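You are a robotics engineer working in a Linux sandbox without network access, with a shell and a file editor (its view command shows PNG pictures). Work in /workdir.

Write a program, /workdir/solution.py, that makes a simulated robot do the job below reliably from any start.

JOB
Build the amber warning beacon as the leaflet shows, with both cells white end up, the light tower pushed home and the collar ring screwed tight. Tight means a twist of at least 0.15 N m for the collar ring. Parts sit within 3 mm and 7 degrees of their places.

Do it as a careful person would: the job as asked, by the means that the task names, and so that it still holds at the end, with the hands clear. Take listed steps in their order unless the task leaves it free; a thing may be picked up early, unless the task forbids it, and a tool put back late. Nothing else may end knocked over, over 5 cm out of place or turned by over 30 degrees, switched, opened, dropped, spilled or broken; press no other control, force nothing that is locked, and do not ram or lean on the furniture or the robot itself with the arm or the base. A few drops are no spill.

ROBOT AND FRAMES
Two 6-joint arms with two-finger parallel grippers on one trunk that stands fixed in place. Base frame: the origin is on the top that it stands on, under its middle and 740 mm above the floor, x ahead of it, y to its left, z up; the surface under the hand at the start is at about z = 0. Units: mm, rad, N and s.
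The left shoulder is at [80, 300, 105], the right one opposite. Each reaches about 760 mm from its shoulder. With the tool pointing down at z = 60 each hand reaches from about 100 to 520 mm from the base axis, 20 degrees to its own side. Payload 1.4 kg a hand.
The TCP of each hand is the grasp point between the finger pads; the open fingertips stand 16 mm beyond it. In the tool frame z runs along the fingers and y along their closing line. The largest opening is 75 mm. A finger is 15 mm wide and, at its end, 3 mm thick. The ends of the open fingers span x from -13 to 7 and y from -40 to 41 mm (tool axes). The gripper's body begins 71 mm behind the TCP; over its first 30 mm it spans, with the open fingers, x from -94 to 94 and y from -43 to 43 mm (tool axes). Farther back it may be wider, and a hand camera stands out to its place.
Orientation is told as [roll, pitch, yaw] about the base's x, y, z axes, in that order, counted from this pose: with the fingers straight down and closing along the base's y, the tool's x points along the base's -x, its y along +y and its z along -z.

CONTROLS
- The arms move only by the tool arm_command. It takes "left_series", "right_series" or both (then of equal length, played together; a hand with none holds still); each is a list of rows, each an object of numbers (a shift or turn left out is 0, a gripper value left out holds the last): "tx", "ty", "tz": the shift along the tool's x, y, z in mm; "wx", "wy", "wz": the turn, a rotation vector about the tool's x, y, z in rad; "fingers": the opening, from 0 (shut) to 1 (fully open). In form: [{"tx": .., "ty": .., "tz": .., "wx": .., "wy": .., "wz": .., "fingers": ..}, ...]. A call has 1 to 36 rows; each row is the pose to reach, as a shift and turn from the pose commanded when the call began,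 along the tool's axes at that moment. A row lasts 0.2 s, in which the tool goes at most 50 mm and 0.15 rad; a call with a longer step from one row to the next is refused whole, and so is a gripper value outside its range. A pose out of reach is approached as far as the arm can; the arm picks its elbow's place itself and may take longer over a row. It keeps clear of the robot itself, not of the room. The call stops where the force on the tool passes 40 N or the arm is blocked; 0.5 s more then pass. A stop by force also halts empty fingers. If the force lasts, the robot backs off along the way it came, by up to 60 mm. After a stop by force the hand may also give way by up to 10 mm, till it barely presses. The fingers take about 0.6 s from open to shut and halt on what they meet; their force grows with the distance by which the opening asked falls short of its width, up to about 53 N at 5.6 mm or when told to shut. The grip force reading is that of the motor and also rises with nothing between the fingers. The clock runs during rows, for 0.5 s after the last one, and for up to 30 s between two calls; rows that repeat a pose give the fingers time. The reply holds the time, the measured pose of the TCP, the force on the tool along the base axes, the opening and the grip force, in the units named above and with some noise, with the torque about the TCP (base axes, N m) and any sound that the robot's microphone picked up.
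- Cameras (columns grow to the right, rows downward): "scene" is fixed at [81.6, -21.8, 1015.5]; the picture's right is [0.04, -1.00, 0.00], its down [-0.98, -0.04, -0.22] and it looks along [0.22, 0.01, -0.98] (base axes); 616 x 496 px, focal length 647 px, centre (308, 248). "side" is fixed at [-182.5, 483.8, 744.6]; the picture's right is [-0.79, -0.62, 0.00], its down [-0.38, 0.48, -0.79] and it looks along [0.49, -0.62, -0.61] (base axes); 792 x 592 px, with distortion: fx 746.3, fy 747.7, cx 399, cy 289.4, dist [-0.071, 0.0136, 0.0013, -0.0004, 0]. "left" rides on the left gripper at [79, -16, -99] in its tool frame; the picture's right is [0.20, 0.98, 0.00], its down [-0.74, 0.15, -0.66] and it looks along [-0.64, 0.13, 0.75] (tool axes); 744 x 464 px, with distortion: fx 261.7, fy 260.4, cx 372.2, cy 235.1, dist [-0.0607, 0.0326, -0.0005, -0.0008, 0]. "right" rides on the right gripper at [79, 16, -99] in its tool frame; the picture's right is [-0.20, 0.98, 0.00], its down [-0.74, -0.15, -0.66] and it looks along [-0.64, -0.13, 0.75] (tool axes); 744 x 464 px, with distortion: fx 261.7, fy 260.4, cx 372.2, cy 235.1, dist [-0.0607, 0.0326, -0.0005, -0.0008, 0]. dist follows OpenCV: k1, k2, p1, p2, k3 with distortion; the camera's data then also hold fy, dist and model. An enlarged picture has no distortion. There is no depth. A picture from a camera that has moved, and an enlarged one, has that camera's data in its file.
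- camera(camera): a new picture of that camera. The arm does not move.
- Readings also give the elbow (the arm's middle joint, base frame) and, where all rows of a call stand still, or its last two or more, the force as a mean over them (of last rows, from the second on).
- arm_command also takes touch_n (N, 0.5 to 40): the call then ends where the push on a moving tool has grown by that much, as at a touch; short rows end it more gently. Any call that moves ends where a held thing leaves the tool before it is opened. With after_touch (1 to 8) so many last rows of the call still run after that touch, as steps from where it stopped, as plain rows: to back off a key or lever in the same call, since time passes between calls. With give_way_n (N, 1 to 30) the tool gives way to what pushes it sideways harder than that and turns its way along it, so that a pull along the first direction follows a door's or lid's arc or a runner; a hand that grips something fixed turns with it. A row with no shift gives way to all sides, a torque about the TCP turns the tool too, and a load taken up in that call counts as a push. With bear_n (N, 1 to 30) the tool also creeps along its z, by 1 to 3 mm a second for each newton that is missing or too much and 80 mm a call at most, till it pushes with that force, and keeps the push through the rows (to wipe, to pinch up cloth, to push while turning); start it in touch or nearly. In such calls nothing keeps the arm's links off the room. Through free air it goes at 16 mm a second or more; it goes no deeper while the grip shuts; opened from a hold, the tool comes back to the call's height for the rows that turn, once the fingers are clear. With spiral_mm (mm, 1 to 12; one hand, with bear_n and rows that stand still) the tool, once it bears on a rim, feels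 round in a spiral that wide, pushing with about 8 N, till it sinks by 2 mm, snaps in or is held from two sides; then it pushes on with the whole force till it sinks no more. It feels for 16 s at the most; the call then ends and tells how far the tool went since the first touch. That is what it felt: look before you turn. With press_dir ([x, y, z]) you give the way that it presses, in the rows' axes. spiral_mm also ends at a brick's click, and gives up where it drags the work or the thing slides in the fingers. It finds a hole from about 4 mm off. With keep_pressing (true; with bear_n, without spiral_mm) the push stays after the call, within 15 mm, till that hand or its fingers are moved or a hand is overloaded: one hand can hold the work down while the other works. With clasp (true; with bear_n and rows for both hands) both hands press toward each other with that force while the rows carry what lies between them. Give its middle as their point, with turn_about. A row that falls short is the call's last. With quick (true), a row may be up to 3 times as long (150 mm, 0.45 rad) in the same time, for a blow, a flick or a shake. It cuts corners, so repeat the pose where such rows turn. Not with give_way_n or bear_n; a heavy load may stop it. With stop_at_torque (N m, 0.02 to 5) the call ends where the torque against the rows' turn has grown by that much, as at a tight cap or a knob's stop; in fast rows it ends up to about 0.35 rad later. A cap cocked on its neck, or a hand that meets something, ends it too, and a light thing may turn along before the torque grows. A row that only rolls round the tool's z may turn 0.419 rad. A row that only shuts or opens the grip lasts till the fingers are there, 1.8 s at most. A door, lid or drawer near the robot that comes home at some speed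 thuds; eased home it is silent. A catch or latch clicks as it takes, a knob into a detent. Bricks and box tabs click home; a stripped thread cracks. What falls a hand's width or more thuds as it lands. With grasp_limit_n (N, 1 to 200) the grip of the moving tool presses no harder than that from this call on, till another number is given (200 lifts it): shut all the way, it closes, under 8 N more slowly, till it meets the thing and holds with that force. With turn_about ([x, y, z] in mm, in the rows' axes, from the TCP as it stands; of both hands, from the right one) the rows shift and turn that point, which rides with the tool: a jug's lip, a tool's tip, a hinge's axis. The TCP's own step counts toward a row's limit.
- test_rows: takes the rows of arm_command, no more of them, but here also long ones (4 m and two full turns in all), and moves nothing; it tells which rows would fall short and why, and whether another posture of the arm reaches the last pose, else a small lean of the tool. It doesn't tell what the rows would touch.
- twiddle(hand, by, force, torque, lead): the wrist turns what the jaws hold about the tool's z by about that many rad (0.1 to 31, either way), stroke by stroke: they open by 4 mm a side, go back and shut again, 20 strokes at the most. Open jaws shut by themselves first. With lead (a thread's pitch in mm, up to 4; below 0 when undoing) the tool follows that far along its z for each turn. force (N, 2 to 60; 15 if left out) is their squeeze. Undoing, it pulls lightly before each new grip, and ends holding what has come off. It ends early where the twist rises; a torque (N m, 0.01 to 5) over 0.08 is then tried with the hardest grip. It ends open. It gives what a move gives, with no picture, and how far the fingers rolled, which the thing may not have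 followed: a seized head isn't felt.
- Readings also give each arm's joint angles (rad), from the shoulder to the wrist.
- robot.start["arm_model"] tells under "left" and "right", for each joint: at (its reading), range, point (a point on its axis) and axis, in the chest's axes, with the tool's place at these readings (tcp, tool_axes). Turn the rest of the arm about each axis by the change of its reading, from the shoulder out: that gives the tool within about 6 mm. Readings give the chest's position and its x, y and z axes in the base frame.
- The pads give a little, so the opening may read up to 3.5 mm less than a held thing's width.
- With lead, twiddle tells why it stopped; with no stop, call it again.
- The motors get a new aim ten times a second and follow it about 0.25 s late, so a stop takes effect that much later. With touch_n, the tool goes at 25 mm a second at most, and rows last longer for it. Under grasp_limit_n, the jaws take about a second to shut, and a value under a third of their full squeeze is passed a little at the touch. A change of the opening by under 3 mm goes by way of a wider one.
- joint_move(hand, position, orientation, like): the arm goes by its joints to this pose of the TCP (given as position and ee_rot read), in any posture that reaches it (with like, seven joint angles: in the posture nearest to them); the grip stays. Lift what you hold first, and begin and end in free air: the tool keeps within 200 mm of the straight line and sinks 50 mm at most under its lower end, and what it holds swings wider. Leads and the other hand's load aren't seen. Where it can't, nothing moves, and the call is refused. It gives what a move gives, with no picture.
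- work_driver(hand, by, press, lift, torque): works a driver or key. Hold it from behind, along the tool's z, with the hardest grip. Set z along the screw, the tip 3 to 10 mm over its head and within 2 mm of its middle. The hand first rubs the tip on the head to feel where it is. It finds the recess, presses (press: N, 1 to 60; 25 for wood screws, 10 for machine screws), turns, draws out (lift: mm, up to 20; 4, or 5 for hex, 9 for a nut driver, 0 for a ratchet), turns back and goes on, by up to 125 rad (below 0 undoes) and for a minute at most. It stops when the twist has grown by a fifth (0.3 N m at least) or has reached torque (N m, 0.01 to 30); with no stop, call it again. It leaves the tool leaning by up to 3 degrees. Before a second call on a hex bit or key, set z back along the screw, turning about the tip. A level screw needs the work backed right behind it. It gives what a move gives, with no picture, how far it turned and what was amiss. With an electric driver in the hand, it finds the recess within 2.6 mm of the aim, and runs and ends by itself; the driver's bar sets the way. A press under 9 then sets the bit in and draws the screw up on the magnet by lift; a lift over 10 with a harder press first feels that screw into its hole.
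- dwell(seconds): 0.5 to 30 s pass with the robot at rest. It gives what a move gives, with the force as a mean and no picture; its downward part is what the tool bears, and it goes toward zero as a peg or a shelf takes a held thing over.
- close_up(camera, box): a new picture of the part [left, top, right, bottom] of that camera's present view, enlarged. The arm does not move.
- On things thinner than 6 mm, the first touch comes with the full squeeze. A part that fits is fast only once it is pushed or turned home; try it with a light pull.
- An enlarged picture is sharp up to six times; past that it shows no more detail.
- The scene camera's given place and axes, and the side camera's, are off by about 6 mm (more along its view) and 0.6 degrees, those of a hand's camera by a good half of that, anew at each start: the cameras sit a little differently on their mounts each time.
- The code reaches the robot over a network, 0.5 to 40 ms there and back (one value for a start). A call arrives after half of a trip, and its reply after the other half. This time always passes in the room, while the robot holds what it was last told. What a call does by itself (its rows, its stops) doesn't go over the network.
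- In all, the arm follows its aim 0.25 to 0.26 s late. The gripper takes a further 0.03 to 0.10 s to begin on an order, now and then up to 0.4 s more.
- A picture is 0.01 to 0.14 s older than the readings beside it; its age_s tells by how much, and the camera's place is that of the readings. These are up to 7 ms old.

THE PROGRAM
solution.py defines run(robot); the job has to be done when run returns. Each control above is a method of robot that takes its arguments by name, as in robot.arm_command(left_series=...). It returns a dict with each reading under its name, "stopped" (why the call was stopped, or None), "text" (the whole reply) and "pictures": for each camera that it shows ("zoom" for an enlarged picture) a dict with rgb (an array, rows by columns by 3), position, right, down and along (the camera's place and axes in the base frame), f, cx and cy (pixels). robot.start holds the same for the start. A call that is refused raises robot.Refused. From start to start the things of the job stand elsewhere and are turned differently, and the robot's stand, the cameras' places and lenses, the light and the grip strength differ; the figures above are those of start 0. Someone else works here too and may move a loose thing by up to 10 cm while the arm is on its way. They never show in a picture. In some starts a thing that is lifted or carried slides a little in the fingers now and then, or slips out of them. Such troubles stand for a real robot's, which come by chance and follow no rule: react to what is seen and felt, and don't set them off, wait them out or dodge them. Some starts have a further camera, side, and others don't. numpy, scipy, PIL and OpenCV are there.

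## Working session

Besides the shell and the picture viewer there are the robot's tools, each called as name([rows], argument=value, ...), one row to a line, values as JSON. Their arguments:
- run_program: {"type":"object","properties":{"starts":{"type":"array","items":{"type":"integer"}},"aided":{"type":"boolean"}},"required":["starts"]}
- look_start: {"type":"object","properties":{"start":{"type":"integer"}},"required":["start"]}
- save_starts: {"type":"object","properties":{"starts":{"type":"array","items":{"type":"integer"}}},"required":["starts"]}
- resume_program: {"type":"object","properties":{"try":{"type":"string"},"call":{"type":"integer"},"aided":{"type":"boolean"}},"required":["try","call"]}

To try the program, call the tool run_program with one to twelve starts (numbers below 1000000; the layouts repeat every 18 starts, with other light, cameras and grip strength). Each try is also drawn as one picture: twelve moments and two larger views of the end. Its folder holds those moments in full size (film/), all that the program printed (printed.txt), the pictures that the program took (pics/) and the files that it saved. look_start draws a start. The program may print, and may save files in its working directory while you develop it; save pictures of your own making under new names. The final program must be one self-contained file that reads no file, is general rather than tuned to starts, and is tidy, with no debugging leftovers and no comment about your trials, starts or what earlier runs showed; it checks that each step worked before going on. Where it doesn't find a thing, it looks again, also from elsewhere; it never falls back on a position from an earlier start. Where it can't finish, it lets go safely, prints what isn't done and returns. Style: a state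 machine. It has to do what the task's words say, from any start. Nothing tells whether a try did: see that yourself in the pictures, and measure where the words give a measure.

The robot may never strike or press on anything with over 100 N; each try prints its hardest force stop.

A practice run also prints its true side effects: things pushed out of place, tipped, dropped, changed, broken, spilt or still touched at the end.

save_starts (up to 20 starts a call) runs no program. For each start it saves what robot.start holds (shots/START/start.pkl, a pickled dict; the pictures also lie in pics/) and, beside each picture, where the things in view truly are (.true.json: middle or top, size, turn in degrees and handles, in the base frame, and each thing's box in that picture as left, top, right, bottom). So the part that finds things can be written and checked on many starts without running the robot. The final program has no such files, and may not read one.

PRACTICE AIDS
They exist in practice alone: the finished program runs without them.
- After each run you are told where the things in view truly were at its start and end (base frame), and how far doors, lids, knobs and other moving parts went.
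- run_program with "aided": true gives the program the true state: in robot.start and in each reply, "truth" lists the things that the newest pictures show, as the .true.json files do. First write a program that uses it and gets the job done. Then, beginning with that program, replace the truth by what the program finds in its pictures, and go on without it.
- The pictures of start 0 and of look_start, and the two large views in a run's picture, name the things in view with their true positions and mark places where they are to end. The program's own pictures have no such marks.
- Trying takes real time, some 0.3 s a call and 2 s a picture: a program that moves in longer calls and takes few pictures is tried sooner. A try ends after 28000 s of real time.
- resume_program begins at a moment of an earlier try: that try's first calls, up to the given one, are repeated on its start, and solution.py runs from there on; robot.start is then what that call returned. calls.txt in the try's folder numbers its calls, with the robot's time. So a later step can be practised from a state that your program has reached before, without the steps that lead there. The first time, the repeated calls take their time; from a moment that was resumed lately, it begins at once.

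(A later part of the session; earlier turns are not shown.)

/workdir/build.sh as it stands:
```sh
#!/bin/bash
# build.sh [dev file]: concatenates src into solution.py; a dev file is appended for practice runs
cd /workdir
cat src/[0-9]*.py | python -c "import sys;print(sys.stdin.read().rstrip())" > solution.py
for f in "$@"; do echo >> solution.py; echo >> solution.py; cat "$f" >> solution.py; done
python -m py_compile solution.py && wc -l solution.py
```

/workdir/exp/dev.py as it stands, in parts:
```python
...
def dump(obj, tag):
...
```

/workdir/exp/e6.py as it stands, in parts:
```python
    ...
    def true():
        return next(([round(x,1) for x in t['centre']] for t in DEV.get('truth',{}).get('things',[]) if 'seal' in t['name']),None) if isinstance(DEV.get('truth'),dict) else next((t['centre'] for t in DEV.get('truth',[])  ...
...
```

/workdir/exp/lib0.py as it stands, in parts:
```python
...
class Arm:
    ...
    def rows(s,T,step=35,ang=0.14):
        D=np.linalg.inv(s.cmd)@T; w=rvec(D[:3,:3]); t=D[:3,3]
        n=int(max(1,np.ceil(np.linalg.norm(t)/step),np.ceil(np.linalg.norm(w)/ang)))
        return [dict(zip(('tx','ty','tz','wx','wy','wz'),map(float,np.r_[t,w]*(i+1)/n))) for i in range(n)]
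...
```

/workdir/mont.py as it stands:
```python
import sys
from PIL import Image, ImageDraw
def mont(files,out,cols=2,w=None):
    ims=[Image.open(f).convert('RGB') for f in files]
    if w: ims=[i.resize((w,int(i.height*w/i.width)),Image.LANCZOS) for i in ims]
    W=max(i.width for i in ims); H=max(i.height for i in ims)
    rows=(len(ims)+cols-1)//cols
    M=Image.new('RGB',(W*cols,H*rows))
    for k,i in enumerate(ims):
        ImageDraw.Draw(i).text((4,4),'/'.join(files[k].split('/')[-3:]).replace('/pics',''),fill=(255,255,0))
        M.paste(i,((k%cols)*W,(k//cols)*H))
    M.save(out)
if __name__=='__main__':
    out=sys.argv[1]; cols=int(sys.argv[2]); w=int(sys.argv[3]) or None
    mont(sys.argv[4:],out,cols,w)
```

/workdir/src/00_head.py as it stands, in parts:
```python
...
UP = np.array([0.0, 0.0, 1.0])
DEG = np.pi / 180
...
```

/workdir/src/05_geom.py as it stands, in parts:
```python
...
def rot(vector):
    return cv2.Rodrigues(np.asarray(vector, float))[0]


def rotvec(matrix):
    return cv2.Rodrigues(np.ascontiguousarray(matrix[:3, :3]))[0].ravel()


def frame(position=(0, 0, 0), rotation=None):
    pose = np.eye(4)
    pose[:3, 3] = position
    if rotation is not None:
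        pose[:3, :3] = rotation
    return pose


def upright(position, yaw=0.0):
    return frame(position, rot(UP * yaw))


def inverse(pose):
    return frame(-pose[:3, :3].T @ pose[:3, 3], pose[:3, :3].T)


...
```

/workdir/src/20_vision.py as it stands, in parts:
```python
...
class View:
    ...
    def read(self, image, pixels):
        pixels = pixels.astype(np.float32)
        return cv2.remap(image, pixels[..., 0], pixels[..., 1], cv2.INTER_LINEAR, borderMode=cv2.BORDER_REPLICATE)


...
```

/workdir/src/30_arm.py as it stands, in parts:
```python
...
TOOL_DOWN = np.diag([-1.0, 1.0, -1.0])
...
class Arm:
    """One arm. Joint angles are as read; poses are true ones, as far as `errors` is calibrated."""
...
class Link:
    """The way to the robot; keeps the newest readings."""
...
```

View /workdir/pics/m1.png

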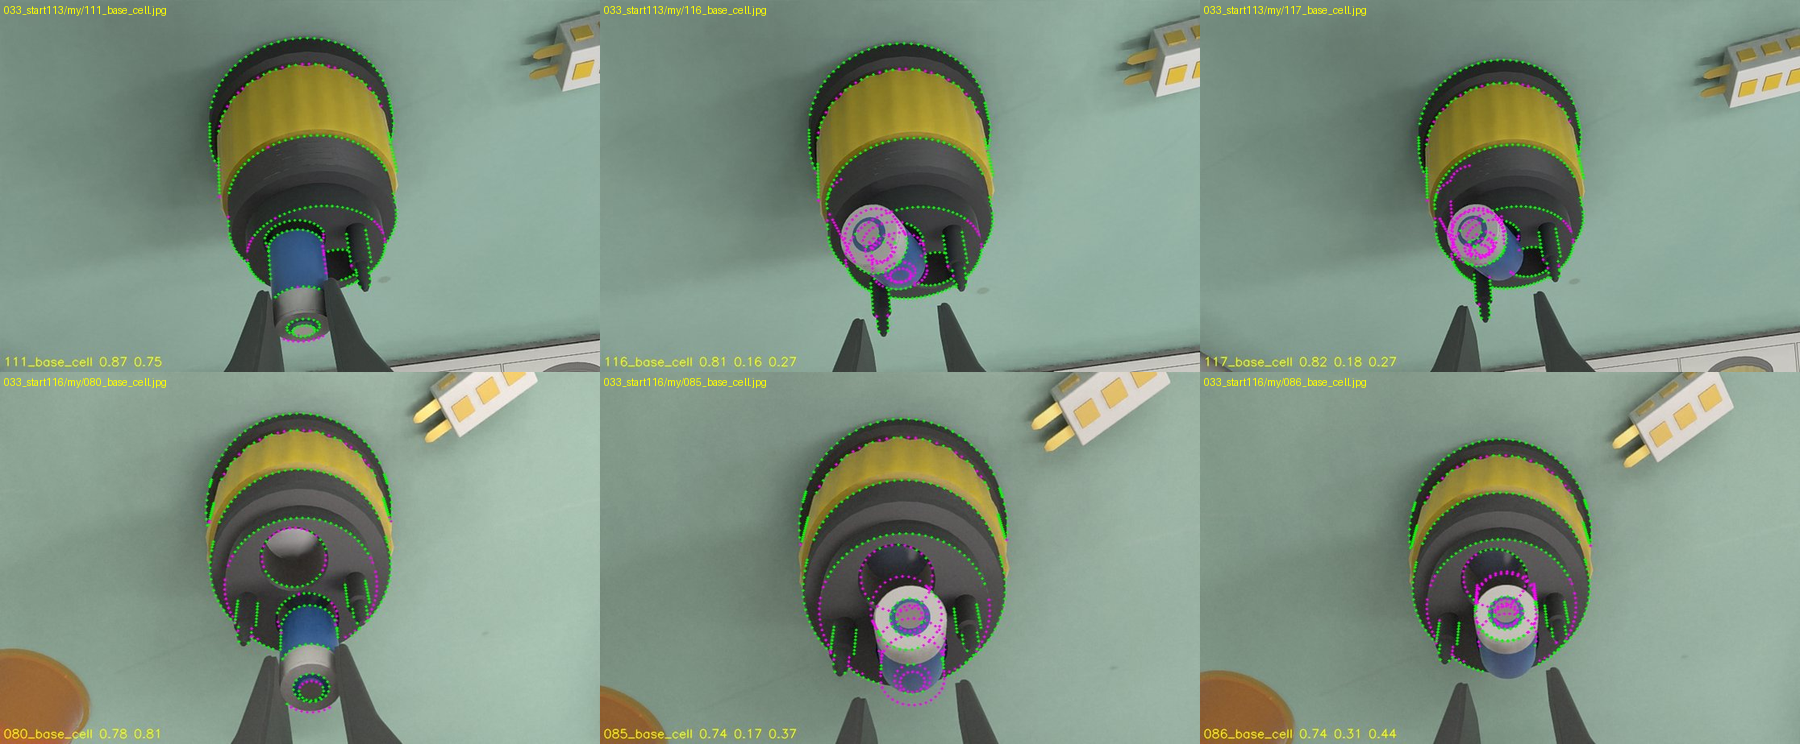

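```bash
cd /workdir && cat src/12_parts.py; python - <<'E'
import json,glob
f=glob.glob('shots/0/pics/*scene.true.json')[0]; print(open(f).read()[:900])
E
```

```text
# ---------------------------------------------------------------- the parts, each in its own frame (z up, 0 at its foot)

WELL_X, WELL_FLOOR, NECK_TOP = 9.2, 38.0, 53.3
POST_Y, POST_SHOULDER, POST_TIP = 14.4, 65.5, 74.0
SEAL_HEIGHT, HOLDER_TOP = 3.5, 15.5
SOCKET_TOP, TOWER_HALF, TOWER_HEIGHT, BLADE_LENGTH = 11.6, 6.3, 23.6, 8.1
SEAT_HEIGHTS = {"cell": WELL_FLOOR, "board": 66.0, "tower": 66.0 + SOCKET_TOP, "seal": 46.0, "lens": 50.0, "collar": 41.5}


def base_shape():
    edges = [Rim(29.75, 0, "dark", "up", "near"), Rim(29.75, 7.65, "dark", "in", "far"),
             Flank((29.75, 0), (29.75, 7.65), "dark"), Rim(27.2, 7.65, "yellow", "up", "near"),
             Flank((27.3, 15), (27.3, 32), "yellow"), Rim(24.65, 33, "yellow", "out", "near"),
             Flank((24.9, 38), (24.9, 43), "dark"), Rim(24.8, 44, "dark", "in", "far"),
             Rim(20.05, NECK_TOP, "dark", "in", "far"), Rim(20.05, NECK_TOP, "faint", "down", "near")]
    solids = [Tube(29.75, 0, 7.65), Tube(27.2, 0, 32.7), Tube(24.65, 0, 44), Tube(20.05, 0, NECK_TOP - 0.8)]
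    for k in (-1, 1):
        well, post = (k * WELL_X, 0), (0, k * POST_Y)
        edges += [Rim(8.5, NECK_TOP, "faint", "in", "near", well, steep=False),
                  Rim(8.15, NECK_TOP - 0.8, "faint", "in", "far", well, steep=False),
                  Rim(8.1, NECK_TOP, "light", "in", "near", well, steep=True),
                  Flank((2.65, NECK_TOP), (2.65, POST_SHOULDER), "faint", post),
                  Flank((1.66, POST_SHOULDER), (1.66, 70.8), "dark", post),
                  Flank((1.66, 70.8), (0.4, POST_TIP), "dark", post)]
        solids += [Tube(2.65, 0, POST_SHOULDER, at=post), Tube(1.66, 0, 71, at=post), Tube(0.9, 0, POST_TIP, at=post)]
    return Shape(edges, solids, np.pi)


def cell_shape():
    return Shape([Rim(7.5, 0, "blue", "up", "near"), Flank((7.5, 0), (7.5, 18.1), "blue"),
                  Rim(7.5, 18.1, "blue", "down", "near"), Flank((7.5, 18.1), (7.5, 25.5), "white"),
                  Rim(7.5, 25.5, "white", "in", "far"), Rim(4.2, 25.5, "dark"), Rim(2.9, 26.6, "dark", "out"),
                  Rim(7.5, 0, "blue", "in", "far")],
                 [Tube(7.5, 0, 25.5), Tube(2.9, 0, 26.6)])


def board_shape():
    socket = (-8.48, -6.0, 1.3), (8.48, 6.0, SOCKET_TOP)
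    edges = [Rim(18.55, 1.3, "white", "in", "far"), Rim(18.55, -0.2, "white", "up", "near")] + box_outline(*socket, "dark")
    for y in (-POST_Y, POST_Y):
        edges += [Rim(3.25, 1.3, "yellow", at=(0, y)), Rim(2.3, 1.3, "yellow", "out", at=(0, y))]
    return Shape(edges, [Tube(18.55, -0.3, 1.4), Box(*socket)], np.pi)


def tower_shape():
    """The foot of the tower is that of its white body; the blades reach below it."""
    body = (-TOWER_HALF, -TOWER_HALF, 0), (TOWER_HALF, TOWER_HALF, TOWER_HEIGHT)
    edges = box_outline(*body, "white")
    for quarter, z in itertools.product(range(4), (4.4, 11.8, 19.2)):
        turn = rot(UP * quarter * np.pi / 2)
        lamp = [(TOWER_HALF + 0.35, 2.57 * a, z + 2.57 * b) for a, b in ((-1, -1), (1, -1), (1, 1), (-1, 1))]
        edges += outline(lamp @ turn.T, "yellow", turn[:, 0])
    for x in (-3.35, 3.35):
        edges += [Line((x + k * 1.52, 0, 0), (x + k * 1.52, 0, 2 - BLADE_LENGTH), "yellow", (-k, 0, 0)) for k in (-1, 1)]
        edges += [Line((x - 0.4, 0, -BLADE_LENGTH), (x + 0.4, 0, -BLADE_LENGTH), "yellow", UP)]
    return Shape(edges, [Box(*body)], np.pi)


def seal_shape():
    return Shape([Rim(24.7, 0, "red", "up", "near"), Rim(24.7, SEAL_HEIGHT, "red", "in", "far"),
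                  Rim(20.6, SEAL_HEIGHT, "red", "out", "near"), Rim(20.6, SEAL_HEIGHT, "light", "out", "far")],
                 [Tube(24.7, 0, SEAL_HEIGHT, 20.6)])


def lens_shape():
    return Shape([Rim(24.8, 0, "amber", "up", "near"), Flank((22.2, 14), (21.25, 52), "amber"),
                  Rim(19.8, 58.7, "amber", "in", "far")],
                 [Tube(24.8, 0, 2.5), Tube(21.2, 0, 55), Tube(19.3, 0, 58.2), Tube(12, 0, 62)])


def collar_shape():
    return Shape([Rim(29.45, 0, "dark", "up", "near"), Flank((29.25, 2), (29.25, 17.5), "dark"),
                  Rim(28.25, 19.5, "dark", "in", "far"), Rim(23.05, 19.5, "dark", "out", "near"),
                  Rim(25.8, 0, "dark", "up", "far")],
                 [Tube(29.2, 0, 17, 26.0), Tube(28.2, 17, 19.5, 23.05)])


def holder_shape():
    """The pink slab on whose boss the seal ring comes; the boss is at its origin."""
    corners = [(x, y, HOLDER_TOP) for x, y in ((-34, -36), (110, -36), (110, 36), (-34, 36))]
    return Shape(outline(corners, "red", UP) + [Rim(18.5, 29.5, "dark", "in", "far")],
                 [Box((-36, -38, 0), (112, 38, 3)), Box((-34, -36, 0), (110, 36, HOLDER_TOP - 0.5)), Tube(19.5, 0, 29)],
                 2 * np.pi)


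def on_side(radius, roll=0.0):
    return frame(UP * radius, rot([np.pi / 2, 0, 0]) @ rot(UP * roll))


SHAPES = {"base": base_shape(), "cell": cell_shape(), "board": board_shape(), "tower": tower_shape(),
          "seal": seal_shape(), "lens": lens_shape(), "collar": collar_shape(), "holder": holder_shape()}
# The ways in which each thing may rest on the table.
POSTURES = {kind: [frame()] for kind in SHAPES}
POSTURES["cell"].append(on_side(7.5))
POSTURES["seal"] = [frame(UP * z) for z in (25, 0, HOLDER_TOP)]
POSTURES["tower"] = [on_side(6.65), on_side(6.65, np.pi / 2)]


{"time_s": 0.0, "things": [{"name": "beacon base", "centre": [424.0, -110.0, 37.0], "size": [59.0, 59.0, 74.0], "yaw": 5.0, "tilt": 0, "foot_top_z": [0.0, 74.0], "box": [351, 152, 388, 193]}, {"name": "blue cell", "centre": [445.0, -30.0, 14.0], "size": [15.0, 15.0, 27.0], "yaw": -137.0, "tilt": 0, "foot_top_z": [0.0, 27.0], "box": [316, 152, 326, 166]}, {"name": "blue cell", "centre": [162.0, -1.0, 14.0], "size": [15.0, 15.0, 27.0], "yaw": 59.0, "tilt": 0, "foot_top_z": [0.0, 27.0], "box": [291, 325, 302, 337]}, {"name": "round flasher board", "centre": [424.0, 112.0, 6.0], "size": [36.0, 36.0, 12.0], "yaw": -21.0, "tilt": 0, "foot_top_z": [0.0, 12.0], "box": [224, 160, 247, 181]}, {"name": "seal ring", "centre": [268.0, 46.0, 27.0], "size": [50.0, 50.0, 4.0], "yaw": 92.0, "tilt": 0, "foot_top_z": [25.0, 29.0], "box": [253, 246, 285, 277]}, {"name": "amber lens", "centre": [313.0, -100.
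```

```bash
cd /workdir && sed -n '/^\[84 /,/^\[101 /p' runs/033_start114/log.txt | cut -c1-200 | grep -v 'STATE\|arm r 1  F' | tail -24; sed -n '/^\[165 /,/^\[178 /p' runs/033_start115/log.txt | cut -c1-200 | grep -v 'STATE\|arm r 1  F' | tail -20; python mont.py pics/m1.png 3 600 $(ls runs/033_start114/my/09[0-9]*.jpg runs/033_start114/my/100*.jpg | tail -3) $(ls runs/033_start115/my/1[67][0-9]*tower.jpg | tail -3) | tail -1
```

```text
[176 277s]    arm l 4  F [-1.9, 0.6, -0.6] T [0.01, -0.01, -0.01] w 14.4 16.7  
[177 277s] look cell q 0.65 n 43 moved [-0.9   1.36  0.28] [0.5 0.3 1. ] sd [1.4 2.1 2.5] -> [449.3  10.   26.5] yaw -145.8 tilt 88.2
[177 277s] look cell q 0.73 n 47 moved [ 2.57 -2.26 -1.48] [-10.2  13.2   1.1] sd [4. 4. 4.] -> [451.9   7.8  25.1] yaw -128.4 tilt 89.2
[177 277s] PUT_DOWN left 
[178 280s]    arm l 12  F [-0.7, 1.7, -1.6] T [-0.04, -0.03, 0.0] w 0.0 0.0 stopped in row 7 (left hand): the held thing left the tool; the commanded pose is now the measured one stopped in row 7 (lef
[178 280s] !! SETBACK fetch the left arm was stopped on its way | sweep:744 < travel:1066 < put_down:1777 < g:2252
[178 280s] == FINISH cell
[178 280s] == SET_ASIDE cell
[178 280s] PUT_DOWN left 
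[179 284s]    arm l 17  F [-0.3, -0.8, 1.1] T [0.03, 0.0, 0.02] w 0.0 0.1  
[180 284s] look cell q 0.04 n 1 moved [-1.47 -3.27  0.39] [ 0.1 -0.1 -0.1] sd [1.8 1.8 2.5] -> [255.2  60.8  39.5] yaw 134.9 tilt 89.4
[180 284s] look cell q 0.09 n 3 moved [-7.05 -0.89  0.49] [ 13.2 -13.7   2.1] sd [4. 4. 4.] -> [248.1  59.9  40. ] yaw 136.3 tilt 70.4
[181 286s]    arm l 2  F [0.2, 0.1, 0.5] T [0.03, -0.02, -0.02] w 0.0 0.2  
[182 287s]    arm l 3  F [0.0, -0.7, 1.1] T [0.0, -0.02, 0.0] w 0.0 0.1  
[183 288s]    arm l 2  F [-0.5, 0.2, -0.3] T [0.0, 0.0, 0.01] w 12.0 0.0  
[184 289s]    arm l 1 {'grasp_limit_n': 200} F [-0.5, 0.3, -0.5] T [-0.06, -0.05, 0.0] w 12.0 0.0  
[185 290s]    arm l 3  F [-0.3, -0.9, -0.5] T [0.03, -0.03, 0.0] w 12.0 0.1  
[186 290s] look cell q 0.04 n 3 moved [-12.54 -11.29   1.86] [ -0.3   0.4 -11.7] sd [4.1 5.1 4. ] -> [243.1  54.3  13.4] yaw 123.3 tilt 90.5
[187 290s] look cell q 0.07 n 5 moved [-13.52 -12.61   0.61] [ -0.1   0.1 -12.1] sd [6.5 7.1 4.2] -> [242.1  53.   12.1] yaw 122.9 tilt 90.2
[187 290s] !! SETBACK set_aside the cell is not where it was expected | must_see:1683 < put_down:1784 < g:2252 < set_aside:2098
[188 291s]    arm l 1  F [-0.2, -0.1, -0.3] T [-0.01, 0.02, 0.03] w 12.0 0.1  
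[189 298s]    arm l 29  F [-2.5, -0.4, -0.9] T [-0.01, 0.0, 0.01] w 12.0 0.1  
[190 301s]    arm r 10  F [-0.2, 0.1, -1.1] T [-0.06, -0.02, 0.01] w 74.9 0.1  
[190 301s] END cpu 123
[166 244s]    arm r 3  F [1.3, -0.6, 0.3] T [0.0, 0.0, -0.02] w 28.8 0.0  right hand out of reach, approached as far as the arm can: row 1 (row 1: the arm would meet the robot's body; short by 3.0 mm 
[167 244s] look tower q 0.95 n 79 moved [0.17 0.25 0.04] [ 0.1 -0.3  0.1] sd [1.6 1.5 1.5] -> [ 276.5 -342.1    6.7] yaw -90.6 tilt 90.4
[168 247s]    arm r 12  F [0.1, -0.6, 0.7] T [-0.01, 0.02, 0.0] w 28.8 0.0  right hand out of reach, approached as far as the arm can: row 11 (row 11: the arm would meet the robot's body; short by 5.0
[169 250s]    arm r 12  F [0.6, 0.1, -0.3] T [0.01, 0.01, 0.01] w 28.8 0.0  right hand out of reach, approached as far as the arm can: row 12 (row 12: the arm would meet the robot's body; short by 5.0
[170 253s]    arm r 12  F [0.3, 0.1, 0.4] T [0.0, 0.02, 0.0] w 28.8 0.0  right hand out of reach, approached as far as the arm can: row 12 (row 12: the arm would meet the robot's body; short by 4.0 mm
[171 256s]    arm r 12  F [0.6, 0.2, 0.0] T [0.02, -0.04, -0.01] w 28.8 0.0  right hand out of reach, approached as far as the arm can: row 12 (row 12: the arm would meet the robot's body; short by 4.
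[172 259s]    arm r 12  F [0.2, -0.2, 0.1] T [0.01, -0.01, -0.02] w 28.8 0.1  right hand out of reach, approached as far as the arm can: row 12 (row 12: the arm would meet the robot's body; short by 4
[173 262s]    arm r 13  F [0.4, -0.3, 0.5] T [-0.02, 0.01, 0.0] w 28.8 0.2  
[174 262s] look tower q 1.00 n 83 moved [ 0.27 -0.42 -0.41] [ 0.1 -0.4  0. ] sd [1.5 1.5 1.5] -> [ 276.6 -342.7    6.2] yaw -90.7 tilt 90.4
[175 263s]    arm r 2  F [1.0, 0.2, 0.0] T [0.0, -0.03, 0.04] w 17.8 0.0  
[176 264s]    arm r 1 {'grasp_limit_n': 30} F [-0.1, 0.5, 1.1] T [0.0, 0.01, 0.03] w 0.0 0.1  
[177 265s]    arm r 1 {'grasp_limit_n': 200} F [0.6, 0.2, 0.4] T [-0.03, 0.04, 0.01] w 29.0 0.0  
[177 265s] !! SETBACK fetch the fingers did not close on the tower | pick:1725 < g:2252 < carry_out:2090 < fetch:2079
[177 265s] == RECOVER tower
[177 265s] == FETCH tower
[177 265s] DIRECT tower
[177 265s] direct => (np.float64(0.93), ('right', (0, -24), 3, False)) cpu 0.1
[177 265s] PICK right tower 
[178 266s]    arm r 2  F [-0.2, -0.9, -0.6] T [0.0, 0.01, -0.01] w 29.0 0.2  
```

View /workdir/pics/m1.png

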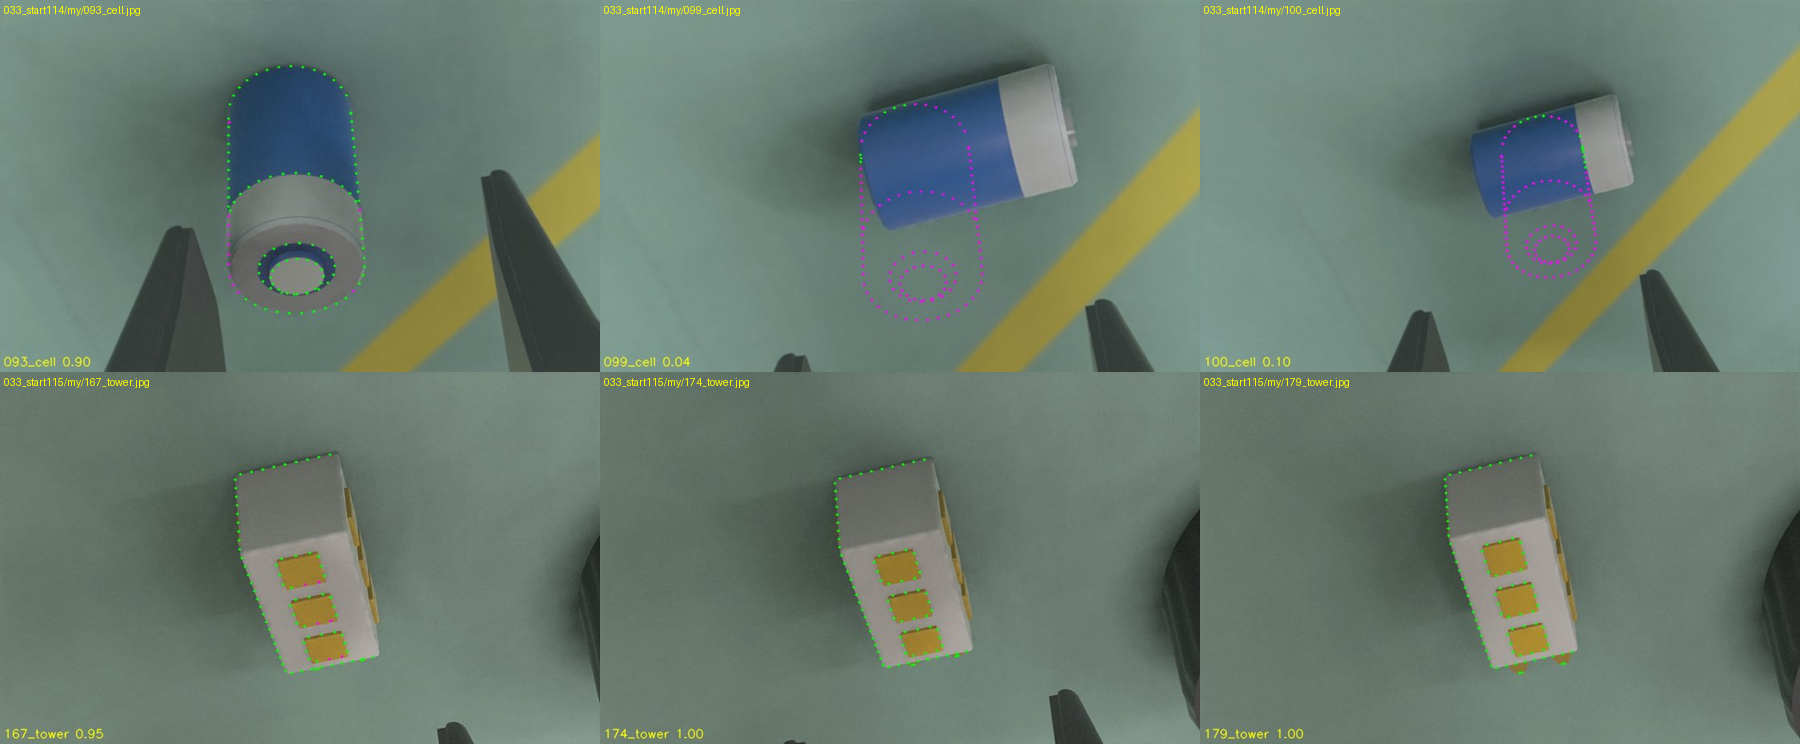

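```bash
cd /workdir && awk -F'[][ ]' '$2>=86 && $2<=99' runs/033_start114/log.txt | cut -c1-260 | grep -v 'STATE' | tail -24; echo; awk -F'[][ ]' '$2>=120 && $2<=127 || $2>=138 && $2<=142' runs/033_start114/log.txt | cut -c1-230 | grep -v 'STATE' | tail -24; grep -h 'would meet\|out of reach, app' runs/0[23]*/log.txt | grep -o '(row [0-9]*: [a-z ,'"'"']*' | sed 's/row [0-9]*//' | sort | uniq -c; grep -c 'would meet' runs/0[23]*/log.txt | grep -v ':0'
```

```text
[86 164s] look cell q 0.90 n 103 moved [-1.61 -0.46  2.34] [ 0.2 -0.  -0. ] sd [1.8 1.7 1.6] -> [392.6 -20.7   2.4] yaw 0.9 tilt 0.2
[87 165s]    arm r 1  F [-2.8, -2.9, 0.4] T [0.05, 0.0, 0.04] w 31.2 0.0  
[88 166s]    arm r 1  F [-0.6, -0.4, 0.1] T [-0.01, -0.03, 0.0] w 31.2 0.0  
[89 167s]    arm r 2  F [-0.7, -2.4, -0.2] T [0.04, -0.01, 0.01] w 31.2 0.0  
[90 167s] look cell q 0.92 n 109 moved [-1.25 -0.73  1.81] [ 0.3 -0.4  0. ] sd [1.6 1.5 1.6] -> [392.2 -21.2   1.9] yaw 2.2 tilt 0.4
[91 168s]    arm r 2  F [-1.9, -1.0, -0.1] T [-0.03, -0.03, -0.02] w 31.2 0.1  
[92 169s]    arm r 1  F [-2.9, -1.0, -1.0] T [0.03, -0.04, -0.01] w 31.2 0.0  
[93 169s] look cell q 0.90 n 104 moved [-0.2  -1.38  0.71] [ 0.  -0.3  0. ] sd [1.5 1.5 1.5] -> [392.9 -22.2   0.9] yaw 0.8 tilt 0.3
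[94 170s]    arm r 2  F [0.9, 0.7, -0.2] T [-0.02, -0.01, -0.01] w 19.2 0.1  
[95 172s]    arm r 1 {'grasp_limit_n': 20} F [1.1, 0.1, 0.8] T [0.03, 0.02, 0.02] w 0.0 0.0 stopped in row 1 (right hand): the held thing left the tool; the commanded pose is now the measured one stopped in row 1 (right hand): the held thing left the tool; the
[96 172s]    arm r 1 {'grasp_limit_n': 200} F [-0.3, 0.1, -1.1] T [0.0, -0.02, 0.01] w 31.0 0.2  
[96 172s] !! SETBACK fetch the fingers did not close on the cell | pick:1725 < g:2252 < carry_out:2090 < fetch:2079
[96 172s] == RECOVER cell
[97 173s]    arm r 2  F [0.5, -0.3, 0.8] T [-0.01, -0.02, 0.03] w 31.0 0.1  
[97 173s] == FETCH cell
[97 173s] DIRECT cell
[97 173s] direct => (np.float64(1.76), ('right', -12, 7, False)) cpu 1.5
[97 173s] PICK right cell 
[98 176s]    arm r 2  F [-2.5, -2.5, -0.6] T [0.02, -0.02, 0.06] w 31.0 0.1  
[99 176s] look cell q 0.04 n 5 moved [1.27 3.67 0.16] [-0. -0.  0.] sd [1.5 1.5 1.5] -> [394.4 -17.4   0.3] yaw 0.1 tilt 0.1

[120 202s]    arm r 2  F [0.2, 0.3, 0.2] T [0.01, 0.02, 0.0] w 31.0 0.0  
[121 202s]    arm r 1  F [0.6, 0.1, -0.1] T [0.01, 0.0, 0.0] w 31.0 0.1  
[122 203s]    arm r 1  F [0.5, 0.3, -1.0] T [-0.01, 0.0, 0.03] w 31.0 0.0  
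[123 204s]    arm r 1  F [-1.1, -0.3, -0.4] T [0.01, 0.01, 0.04] w 31.0 0.1  
[124 204s] look cell q 0.80 n 93 moved [-0.89  1.34  0.78] [ 0.1  0.1 -0.1] sd [1.5 1.5 1.5] -> [394.7 -20.7   8.3] yaw -130.8 tilt 89.9
[125 205s]    arm r 2  F [0.0, 0.2, -1.0] T [-0.03, 0.0, 0.01] w 19.9 0.2  
[126 207s]    arm r 1 {'grasp_limit_n': 20} F [2.1, 2.5, 0.3] T [-0.07, 0.0, 0.01] w 0.0 12.7  
[127 208s]    arm r 1 {'grasp_limit_n': 200} F [1.1, 0.5, -1.1] T [0.0, 0.01, 0.03] w 31.0 0.1  
[127 208s] !! SETBACK fetch the fingers did not close on the cell | pick:1725 < g:2252 < carry_out:2090 < fetch:2079
[127 208s] == RECOVER cell
[138 218s]    arm r 1  F [-0.7, 0.3, -0.1] T [0.0, 0.0, -0.03] w 31.0 0.0  
[139 218s] look cell q 0.75 n 87 moved [-0.11 -0.01  0.03] [ 0.   0.  -0.2] sd [1.6 1.6 1.5] -> [405.  -20.    7.6] yaw -140.8 tilt 89.9
[140 219s]    arm r 2  F [-0.6, -1.0, 1.2] T [0.03, -0.02, 0.0] w 19.0 0.0  
[141 221s]    arm r 1 {'grasp_limit_n': 20} F [-0.1, -0.4, 0.2] T [-0.03, 0.01, -0.02] w 0.0 0.0 stopped in row 1 (right hand): the held thing left the tool; the commanded pose is now the measured one stopped in row 1 (right hand)
[142 222s]    arm r 1 {'grasp_limit_n': 200} F [0.1, 0.8, 0.0] T [0.0, -0.02, -0.01] w 31.0 0.1  
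[142 222s] !! SETBACK fetch the fingers did not close on the cell | pick:1725 < g:2252 < carry_out:2090 < fetch:2079
[142 222s] == RECOVER cell
     37 (: joint 
     24 (: the arm would meet the robot's body
runs/033_start109/log.txt:1
runs/033_start115/log.txt:19
runs/033_start116/log.txt:4
```

```bash
cd /workdir && cat exp/common.py | head -70; grep -h 'find_fingers =>' runs/033_start11*/log.txt | awk '{print $5}' | tr '\n' ' '; awk -F'[][ ]' '$2>=76 && $2<=86' runs/033_start114/log.txt | cut -c1-200 | grep -v 'STATE' | tail -16; cat src/35_calib.py
```

```text
import sys,os,glob,pickle,json,time
from PIL import Image
for f in sorted(glob.glob('/workdir/src/[0-8]*.py')): exec(compile(open(f).read(),f,'exec'))
np.set_printoptions(precision=2,suppress=True,linewidth=200)
def load(run):
    R=pickle.load(open(f'{run}/rec.pkl','rb'))
    for r in R: r['pic']=dict(r['cam'],rgb=np.array(Image.open(f"{run}/{r['file']}").convert('RGB')))
    return R
def draw(view,items,gamma=0.7,text=None):
    im=(255*(view.rgb/255)**gamma).astype(np.uint8).copy()
    for shape,pose in items:
        t=Trace(view,shape,pose)
        if not len(t.chosen): continue
        sc=view.scale(pose[:3,3]); g,s=find_edges(view,t,max(.3*sc,2))
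        for p,gg,ss in zip(t.pixels,g,s):
            ok=abs(gg)<max(.22*sc,1.2) and ss>.12
            cv2.circle(im,tuple(int(round(v*16)) for v in p),18,(0,255,0) if ok else (255,0,255),-1,cv2.LINE_AA,4)
    if text: cv2.putText(im,text,(4,im.shape[0]-8),0,.5,(255,255,0),1,cv2.LINE_AA)
    return im
def sheet(ims,out,cols=2,w=None):
    if w: ims=[cv2.resize(i,(w,int(i.shape[0]*w/i.shape[1])),interpolation=cv2.INTER_AREA) for i in ims]
    H=max(i.shape[0] for i in ims);W=max(i.shape[1] for i in ims); M=np.zeros((H*((len(ims)+cols-1)//cols),W*cols,3),np.uint8)
    for k,i in enumerate(ims): M[k//cols*H:k//cols*H+i.shape[0],k%cols*W:k%cols*W+i.shape[1]]=i
    Image.fromarray(M).save(out)
class FakeLink:
    def __init__(s,start=0): s.reply=pickle.load(open(f'/workdir/shots/{start}/start.pkl','rb'))
def state(path):
    link=FakeLink()
    class U(pickle.Unpickler):
        def persistent_load(s,i): return link if i[0]=='link' else globals()[i[1]] if i[0]=='cls' else SHAPES[i[1]]
    H=U(open(path,'rb')).load(); link.reply={**link.reply,**getattr(H,'saved_reply',{})}; return H
def ps(p): return '%s yaw %.1f tilt %.1f'%(p[:3,3].round(1),yaw_of(p)/DEG,tilt_of(p)/DEG)
def get(H,kind): return next(p for p in H.world.parts if p.kind==kind)
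True True True True True True True True False True True True True True [78 151s] ALIGN right cell  18.5 0.45
[79 151s] look base q 0.70 n 220 moved [ 0.18  0.5  -0.61] [0.3 0.  0.1] sd [1.5 1.5 1.5] -> [ 309.8 -284.4   -0.7] yaw 33.5 tilt 0.2
[79 151s] look cell q 0.73 n 61 moved [-0.34 -0.04  0.68] [-0.1 -0.2 -0.1] sd [2.5 0.6 2.5] -> [ 302.  -289.7   57.5] yaw 78.0 tilt 0.2
[80 154s]    arm r 9  F [0.2, 0.2, 4.2] T [-0.02, 0.02, -0.02] w 14.4 17.1  
[81 156s]    arm r 2  F [-0.4, -0.1, 0.3] T [-0.01, 0.02, -0.02] w 19.2 0.0  
[82 157s]    arm r 1 {'grasp_limit_n': 200} F [-1.4, -0.6, -0.1] T [0.0, 0.01, 0.0] w 19.2 0.1  
[83 158s]    arm r 2  F [-0.4, -0.3, -1.0] T [0.01, -0.07, -0.03] w 19.2 0.1  
[83 158s] == CHECK cell
[84 158s] look base q 0.74 n 246 moved [-1.43 -0.86 -0.55] [ 0.2  0.3 -0.5] sd [3.1 3.1 1.5] -> [ 308.2 -285.8   -0.5] yaw 32.8 tilt 0.3
[84 158s] look cell q 0.81 n 43 moved [0.52 0.41 0.78] [-0.4  0.5  0. ] sd [1. 1. 2.] -> [ 301.2 -290.4   38.3] yaw 77.8 tilt 0.8
[84 158s] == FETCH cell
[84 158s] DIRECT cell
[84 158s] direct => (np.float64(1.75), ('right', -12, 7, False)) cpu 1.5
[84 158s] PICK right cell 
[85 164s]    arm r 16  F [1.2, 0.7, -0.5] T [-0.03, 0.02, 0.0] w 31.2 0.1  
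[86 164s] look cell q 0.90 n 103 moved [-1.61 -0.46  2.34] [ 0.2 -0.  -0. ] sd [1.8 1.7 1.6] -> [392.6 -20.7   2.4] yaw 0.9 tilt 0.2
# ---------------------------------------------------------------- calibration

POSE_NOISE = np.r_[[0.7] * 3, [0.25 * DEG] * 3]
UNKNOWN = np.r_[[40.0] * 3, [0.5] * 3]


def fit_noise(result, eye):
    """The covariance of a fitted pose. Its distance from the eye hangs on the exact size of its outline."""
    depth = np.r_[0.004 * (result.pose[:3, 3] - eye), 0, 0, 0]
    return 4 * np.linalg.inv(result.information + np.diag(UNKNOWN ** -2.0)) + np.outer(depth, depth)


class Landmark:
    """A thing for as long as it stays put: its best pose, and the first guess with its deviations."""

    def __init__(self, pose, spread):
        self.pose, self.guess, self.spread = pose, pose, np.asarray(spread, float)


class Calibration:
    """Finds the errors of both arms and the poses of landmarks from all that the hand cameras have seen."""

    def __init__(self, arms):
        self.arms, self.sightings, self.landmarks = arms, [], []
        self.covariance = None
        self.solve()

    def add(self, arm, landmark, result):
        if landmark not in self.landmarks:
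            self.landmarks.append(landmark)
        pose = arm.pose
        lever = np.eye(6)
        lever[:3, 3:] = -cross_matrix(result.pose[:3, 3] - pose[:3, 3])
        noise = fit_noise(result, arm.camera[:3, 3]) + (lever * POSE_NOISE ** 2) @ lever.T
        self.sightings.append((arm, arm.joints, inverse(pose) @ result.pose, np.linalg.inv(noise), landmark))
        self.solve()

    def columns(self, item):
        if item in self.arms:
            return 18 * self.arms.index(item) + np.arange(18)
        return 18 * len(self.arms) + 6 * self.landmarks.index(item) + np.arange(6)

    def solve(self):
        for turn in range(4 if len(self.sightings) < 12 else 2):
            size = 18 * len(self.arms) + 6 * len(self.landmarks)
            normal, gradient = np.zeros((size, size)), np.zeros(size)

            def weigh(columns, jacobian, residual, weight):
                normal[np.ix_(columns, columns)] += jacobian.T @ weight @ jacobian
                gradient[columns] += jacobian.T @ weight @ residual

            for arm in self.arms:
                weigh(self.columns(arm), np.eye(18), arm.errors, np.diag(ARM_ERRORS ** -2.0))
                tip = arm.pose_at(arm.home)[:3, 3]
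                weigh(self.columns(arm), arm.error_jacobian(arm.home, tip)[:3], tip - arm.chain(arm.home)[0][:3, 3],
                      np.eye(3) / 7.0 ** 2)
            for mark in self.landmarks:
                weigh(self.columns(mark), np.eye(6), twist_to(mark.guess, mark.pose), np.diag(mark.spread ** -2.0))
            for index, (arm, q, seen, weight, mark) in enumerate(self.sightings):
                pose = arm.pose_at(q) @ seen
                residual = twist_to(mark.pose, pose)
                fresh = turn == 0 and index == len(self.sightings) - 1
                trust = 1.0 if fresh else 1 / (1 + residual @ weight @ residual / 16)
                weigh(np.r_[self.columns(arm), self.columns(mark)],
                      np.hstack([arm.error_jacobian(q, pose[:3, 3]), -np.eye(6)]), residual, trust * weight)
            self.covariance = np.linalg.inv(normal)
            step = -self.covariance @ gradient
            for arm in self.arms:
                arm.errors = arm.errors + step[self.columns(arm)]
            for mark in self.landmarks:
                mark.pose = nudged(mark.pose, step[self.columns(mark)])

    def doubt(self, arm, landmark):
        """The covariance of a landmark's pose as this arm's camera will see it now."""
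        jacobian, columns = arm.error_jacobian(arm.joints, landmark.pose[:3, 3]), self.columns(arm)
        own = np.diag(4 * POSE_NOISE ** 2)
        if landmark in self.landmarks:
            jacobian, columns = np.hstack([jacobian, -np.eye(6)]), np.r_[columns, self.columns(landmark)]
        else:
            own = own + np.diag(landmark.spread ** 2)
        return jacobian @ self.covariance[np.ix_(columns, columns)] @ jacobian.T + own
```

```bash
cd /workdir && awk -F'[][ ]' '$2>=300 && $2<=328' runs/033_start116/log.txt | cut -c1-200 | grep -v 'STATE' | tail -42; python mont.py pics/m1.png 3 600 $(ls runs/033_start116/my/3[01][0-9]*tower.jpg | tail -1) $(ls runs/033_start116/my/32[0-9]*.jpg | head -1) $(ls runs/033_start114/pics/* | head -8 | grep -i zoom | head -1) | tail -1
```

```text
[310 506s] look tower q 0.83 n 52 moved [ 0.01 -0.22 -0.19] [-0.2  0.5  0.3] sd [1.5 2.1 2.5] -> [ 255.6 -263.1   88. ] yaw 36.0 tilt 0.4
[311 509s]    arm r 4  F [0.6, -1.5, 1.4] T [-0.01, 0.02, -0.04] w 12.2 31.3  the right forearm leant on something, up to 9 N
[311 509s] PRESS_HOME right tower
[312 510s]    arm r 3  F [-0.1, -1.1, 1.9] T [-0.07, 0.04, 0.01] w 12.2 31.2  the right forearm leant on something, up to 12 N
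[313 511s]    arm r 3  F [-0.4, 0.3, 3.6] T [-0.15, 0.06, 0.07] w 12.2 31.7  the right forearm leant on something, up to 11 N
[314 512s]    arm r 3  F [-0.3, -0.4, 4.2] T [-0.19, 0.08, -0.01] w 12.2 31.4  the right forearm leant on something, up to 13 N
[315 514s]    arm r 3  F [0.1, 1.4, 5.3] T [-0.25, 0.09, 0.03] w 12.2 31.1  the right forearm leant on something, up to 16 N
[316 515s]    arm r 3  F [1.2, 1.9, 7.8] T [-0.21, 0.04, 0.01] w 12.2 31.2  the right forearm leant on something, up to 16 N
[317 516s]    arm r 3  F [1.6, -0.2, 7.8] T [-0.36, 0.09, 0.07] w 12.2 31.6  the right forearm leant on something, up to 21 N
[318 517s]    arm r 3  F [1.4, 0.9, 7.9] T [-0.4, 0.12, 0.09] w 12.2 30.6  the right forearm leant on something, up to 24 N
[319 518s]    arm r 3  F [1.5, 1.1, 10.5] T [-0.48, 0.11, 0.07] w 12.2 31.6  the right forearm leant on something, up to 25 N
[320 520s]    arm r 5  F [0.2, -0.9, 0.1] T [-0.03, 0.03, 0.02] w 12.2 31.4  the right forearm leant on something, up to 25 N
[320 520s] press_home => False cpu 0.1
[320 520s] !! SETBACK fit the tower did not snap in | fit:2111 < g:2301
[320 520s] == RECOVER tower
[321 521s]    arm r 2  F [-0.2, 1.0, -1.6] T [0.0, -0.01, -0.01] w 12.2 30.9  the right forearm leant on something, up to 5 N
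[321 521s] == FIT tower
[321 521s] INSERT right tower  3
[322 522s]    arm r 2  F [-0.5, 0.2, -1.1] T [0.03, -0.01, 0.0] w 12.2 31.3  
[322 522s] ALIGN right tower  20 1.5
[323 522s] look base q 0.90 n 18 moved [-0.42 -1.68 -0.05] [-0.3  0.   0.1] sd [2.2 2.2 1.5] -> [ 255.6 -264.1   -0.1] yaw 35.6 tilt 0.3
[323 522s] look board q 0.28 n 9 moved [ 0.02 -0.21  0.14] [ 0.  -0.1 -0.2] sd [1. 1. 2.] -> [ 255.6 -264.    66.1] yaw 35.4 tilt 0.3
[323 522s] look board q 0.95 n 38 moved [ 8.27 -3.35  1.52] [ -4.3 -14.3  -3. ] sd [4. 4. 4.] -> [ 263.9 -267.3   67.6] yaw 32.4 tilt 15.0
[323 522s] look tower q 0.70 n 43 moved [-0.11  0.31  0.34] [-1.  -0.3  0.4] sd [1.5 2.1 2.5] -> [ 255.5 -260.8   97.6] yaw 35.9 tilt 1.4
[324 525s]    arm r 2  F [0.4, 0.2, 0.3] T [-0.01, 0.0, 0.01] w 12.2 30.9  
[325 525s] look base q 0.90 n 18 moved [-0.29 -0.81 -0.12] [-0.3  0.   0. ] sd [2.  1.6 1.5] -> [ 255.7 -264.1   -0.1] yaw 35.6 tilt 0.3
[325 525s] look board q 0.13 n 5 moved [1.68 2.55 0.02] [-0.1 -0.2  0.1] sd [1. 1. 2.] -> [ 257.4 -261.2   65.9] yaw 35.7 tilt 0.4
[325 525s] look board q 0.30 n 8 moved [ 4.13 -6.84 -0.15] [-7.1 -0.8 -3.2] sd [4. 4. 4.] -> [ 261.5 -268.1   65.7] yaw 32.5 tilt 7.5
[325 525s] look tower q 0.74 n 45 moved [-0.13  0.18  0.41] [-0.5 -0.1  0.4] sd [1.5 2.1 2.5] -> [ 260.5 -264.6   97.6] yaw 33.2 tilt 0.5
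[326 525s] look base q 1.00 n 22 moved [ 0.1  -0.44  0.06] [ -0.2   0.1 -12. ] sd [5.3 5.2 1.8] -> [ 256.  -263.9    0.1] yaw 23.6 tilt 0.3
[326 525s] look board q 0.37 n 11 moved [-7.82  5.38 -0.18] [ 0.3  0.3 13. ] sd [5.1 5.1 2.2] -> [ 248.2 -258.2   65.9] yaw 36.5 tilt 0.4
[326 525s] look board q 0.57 n 8 moved [0.01 5.63 0.32] [  1.4 -10.7  -0.1] sd [4. 4. 4.] -> [ 248.3 -252.6   66.2] yaw 36.4 tilt 10.4
[326 525s] look tower q 0.81 n 51 moved [-0.74 -0.    0.59] [-0.5  0.6 -2.8] sd [5.2 5.4 2.7] -> [ 259.9 -264.7   97.7] yaw 29.9 tilt 0.8
[327 531s]    arm r 4  F [1.0, -0.9, 0.5] T [-0.01, 0.03, -0.01] w 12.2 31.4  
[328 531s] look base q 0.56 n 25 moved [ 0.17  0.83 -0.17] [-0.2 -0.1  0. ] sd [1.8 1.5 1.5] -> [ 256.  -262.7   -0.2] yaw 35.6 tilt 0.2
[328 531s] look board q 0.24 n 7 moved [-1.23  2.56  0.37] [ 0.1  0.2 -0.4] sd [1. 1. 2.] -> [ 254.7 -259.9   66.2] yaw 35.2 tilt 0.2
[328 531s] look board q 0.82 n 32 moved [ 2.41 -0.4   0.66] [-13.   -6.7  -3.1] sd [4. 4. 4.] -> [ 257.1 -260.3   66.8] yaw 32.0 tilt 14.7
[328 531s] look tower q 0.75 n 47 moved [ 0.06 -0.22 -0.17] [-0.1  0.4  0.2] sd [1.6 2.  2.5] -> [ 248.2 -253.9   97.3] yaw 36.3 tilt 0.5
[328 531s] !! SETBACK fit the tower has slid too far in the fingers | align:1805 < g:2252 < insert:1814 < g:2252
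[328 531s] == RECOVER tower
[328 531s] == SET_ASIDE tower
[328 531s] PUT_DOWN right 
```

View /workdir/pics/m1.png

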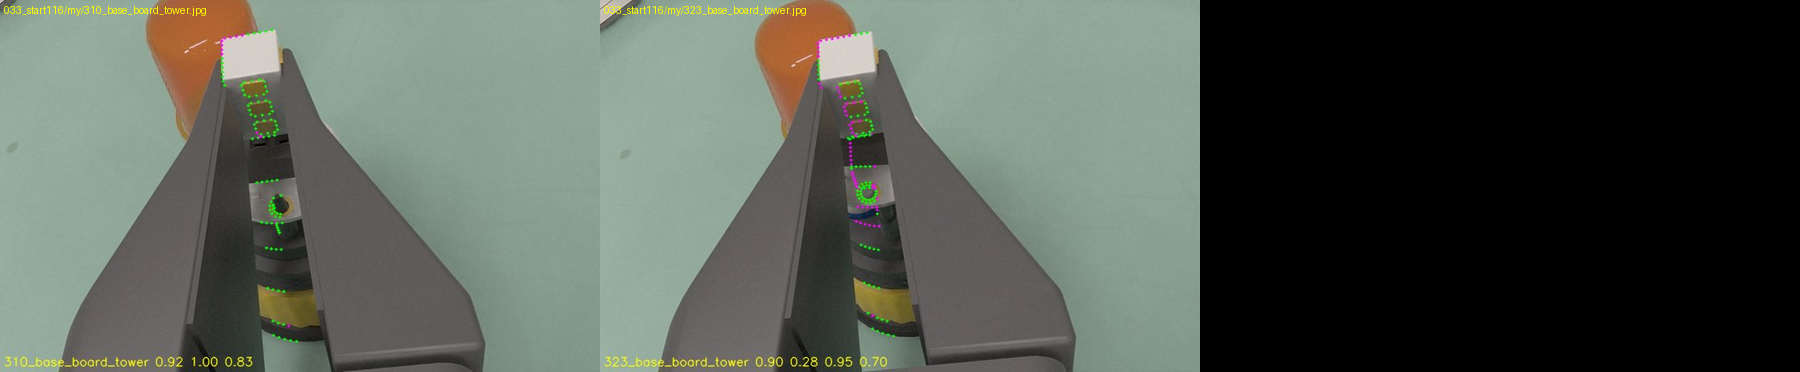

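```bash
cd /workdir && cat > exp/e7.py <<'E'
import pickle
def run(robot):
    link = Link(robot); arm = Arm(link, 'right'); out = []
    for swing, z, pitch, yaw in itertools.product((0,), (10, 50, 90, 130), (20, 0, -15, -30, -45, -60, -75), (0, 45, 90, -90)):
        rs = np.linspace(400, 60, 35); rows = []; poses = []
        for r in rs:
            p = upright(arm.foot * [1, 1, 0], swing * DEG) @ frame([r, 0, z], rot([0, pitch * DEG, 0]) @ rot(UP * yaw * DEG) @ TOOL_DOWN)
            step = inverse(arm.command) @ p; poses.append(p)
            rows.append(dict(zip(("tx", "ty", "tz", "wx", "wy", "wz"), map(float, (*step[:3, 3], *rotvec(step))))))
        try: t = robot.test_rows(right_series=rows)['text']
        except robot.Refused as e: t = 'REFUSED ' + str(e)
        out.append((swing, z, pitch, yaw, poses, t))
    pickle.dump(out, open('out.pkl', 'wb')); print(out[30][:4], out[30][-1][:1500])
E
./build.sh exp/e7.py; ls runs/033_start114/pics | head -8
```

```text
2211 solution.py
000_left.json
000_left.png
000_right.json
000_right.png
000_scene.json
000_scene.png
000_side.json
000_side.png
```

run_program(starts=[0])

```text
start 0: the program ran to its end; ended at 2 s after 112 calls; force stops 0; side effects: none; picture: runs/034_start0/film.png
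truly, at the start (base frame, mm): beacon base middle [424.0, -110.0, 37.0], turned 5.0 degrees; blue cell middle [445.0, -30.0, 14.0], turned -137.0 degrees; blue cell middle [162.0, -1.0, 14.0], turned 59.0 degrees; round flasher board middle [424.0, 112.0, 6.0], turned -21.0 degrees; seal ring middle [268.0, 46.0, 27.0], turned 92.0 degrees; amber lens middle [313.0, -100.0, 31.0], turned 10.0 degrees; light tower middle [394.0, -206.0, 7.0], turned 144.0 degrees; collar ring middle [260.0, -204.0, 10.0], turned -178.0 degrees; flasher board middle [416.0, 314.0, 21.0], turned -90.0 degrees; flasher board middle [372.0, 314.0, 21.0], turned -90.0 degrees; flasher board middle [416.0, 266.0, 21.0], turned -90.0 degrees; flasher board middle [372.0, 266.0, 21.0], turned -90.0 degrees; parts holder middle [393.0, 290.0, 10.0], turned -90.0 degrees; red lens middle [388.0, 410.0, 22.0], turned -94.0 degrees; speaker middle [273.0, 290.0, 9.0], turned 90.0 degrees; light bar base middle [273.0, 455.0, 16.0], turned -90.0 degrees
truly, at the end (base frame, mm): beacon base middle [424.0, -110.0, 37.0], turned 5.0 degrees; blue cell middle [445.0, -30.0, 14.0], turned -137.0 degrees; blue cell middle [162.0, -1.0, 14.0], turned 59.0 degrees; round flasher board middle [424.0, 112.0, 6.0], turned -21.0 degrees; seal ring middle [268.0, 46.0, 27.0], turned 92.0 degrees; amber lens middle [313.0, -100.0, 31.0], turned 10.0 degrees; light tower middle [394.0, -206.0, 7.0], turned 144.0 degrees; collar ring middle [260.0, -204.0, 10.0], turned -178.0 degrees; flasher board middle [416.0, 314.0, 21.0], turned -90.0 degrees; flasher board middle [372.0, 314.0, 21.0], turned -90.0 degrees; flasher board middle [416.0, 266.0, 21.0], turned -90.0 degrees; flasher board middle [372.0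, 266.0, 21.0], turned -90.0 degrees; parts holder middle [393.0, 290.0, 10.0], turned -90.0 degrees; red lens middle [388.0, 410.0, 22.0], turned -94.0 degrees; speaker middle [273.0, 290.0, 9.0], turned 90.0 degrees; light bar base middle [273.0, 455.0, 16.0], turned -90.0 degrees
(0, 50, 20, 90) right hand would fall short: row 1, 2, 3, 4, 5, 31, 32, 33, 34, 35 (row 1: joint 4 at its end (1 is at the shoulder); short by 49.0 mm and 0.855 rad; no clear posture reaches the last pose from here)
```

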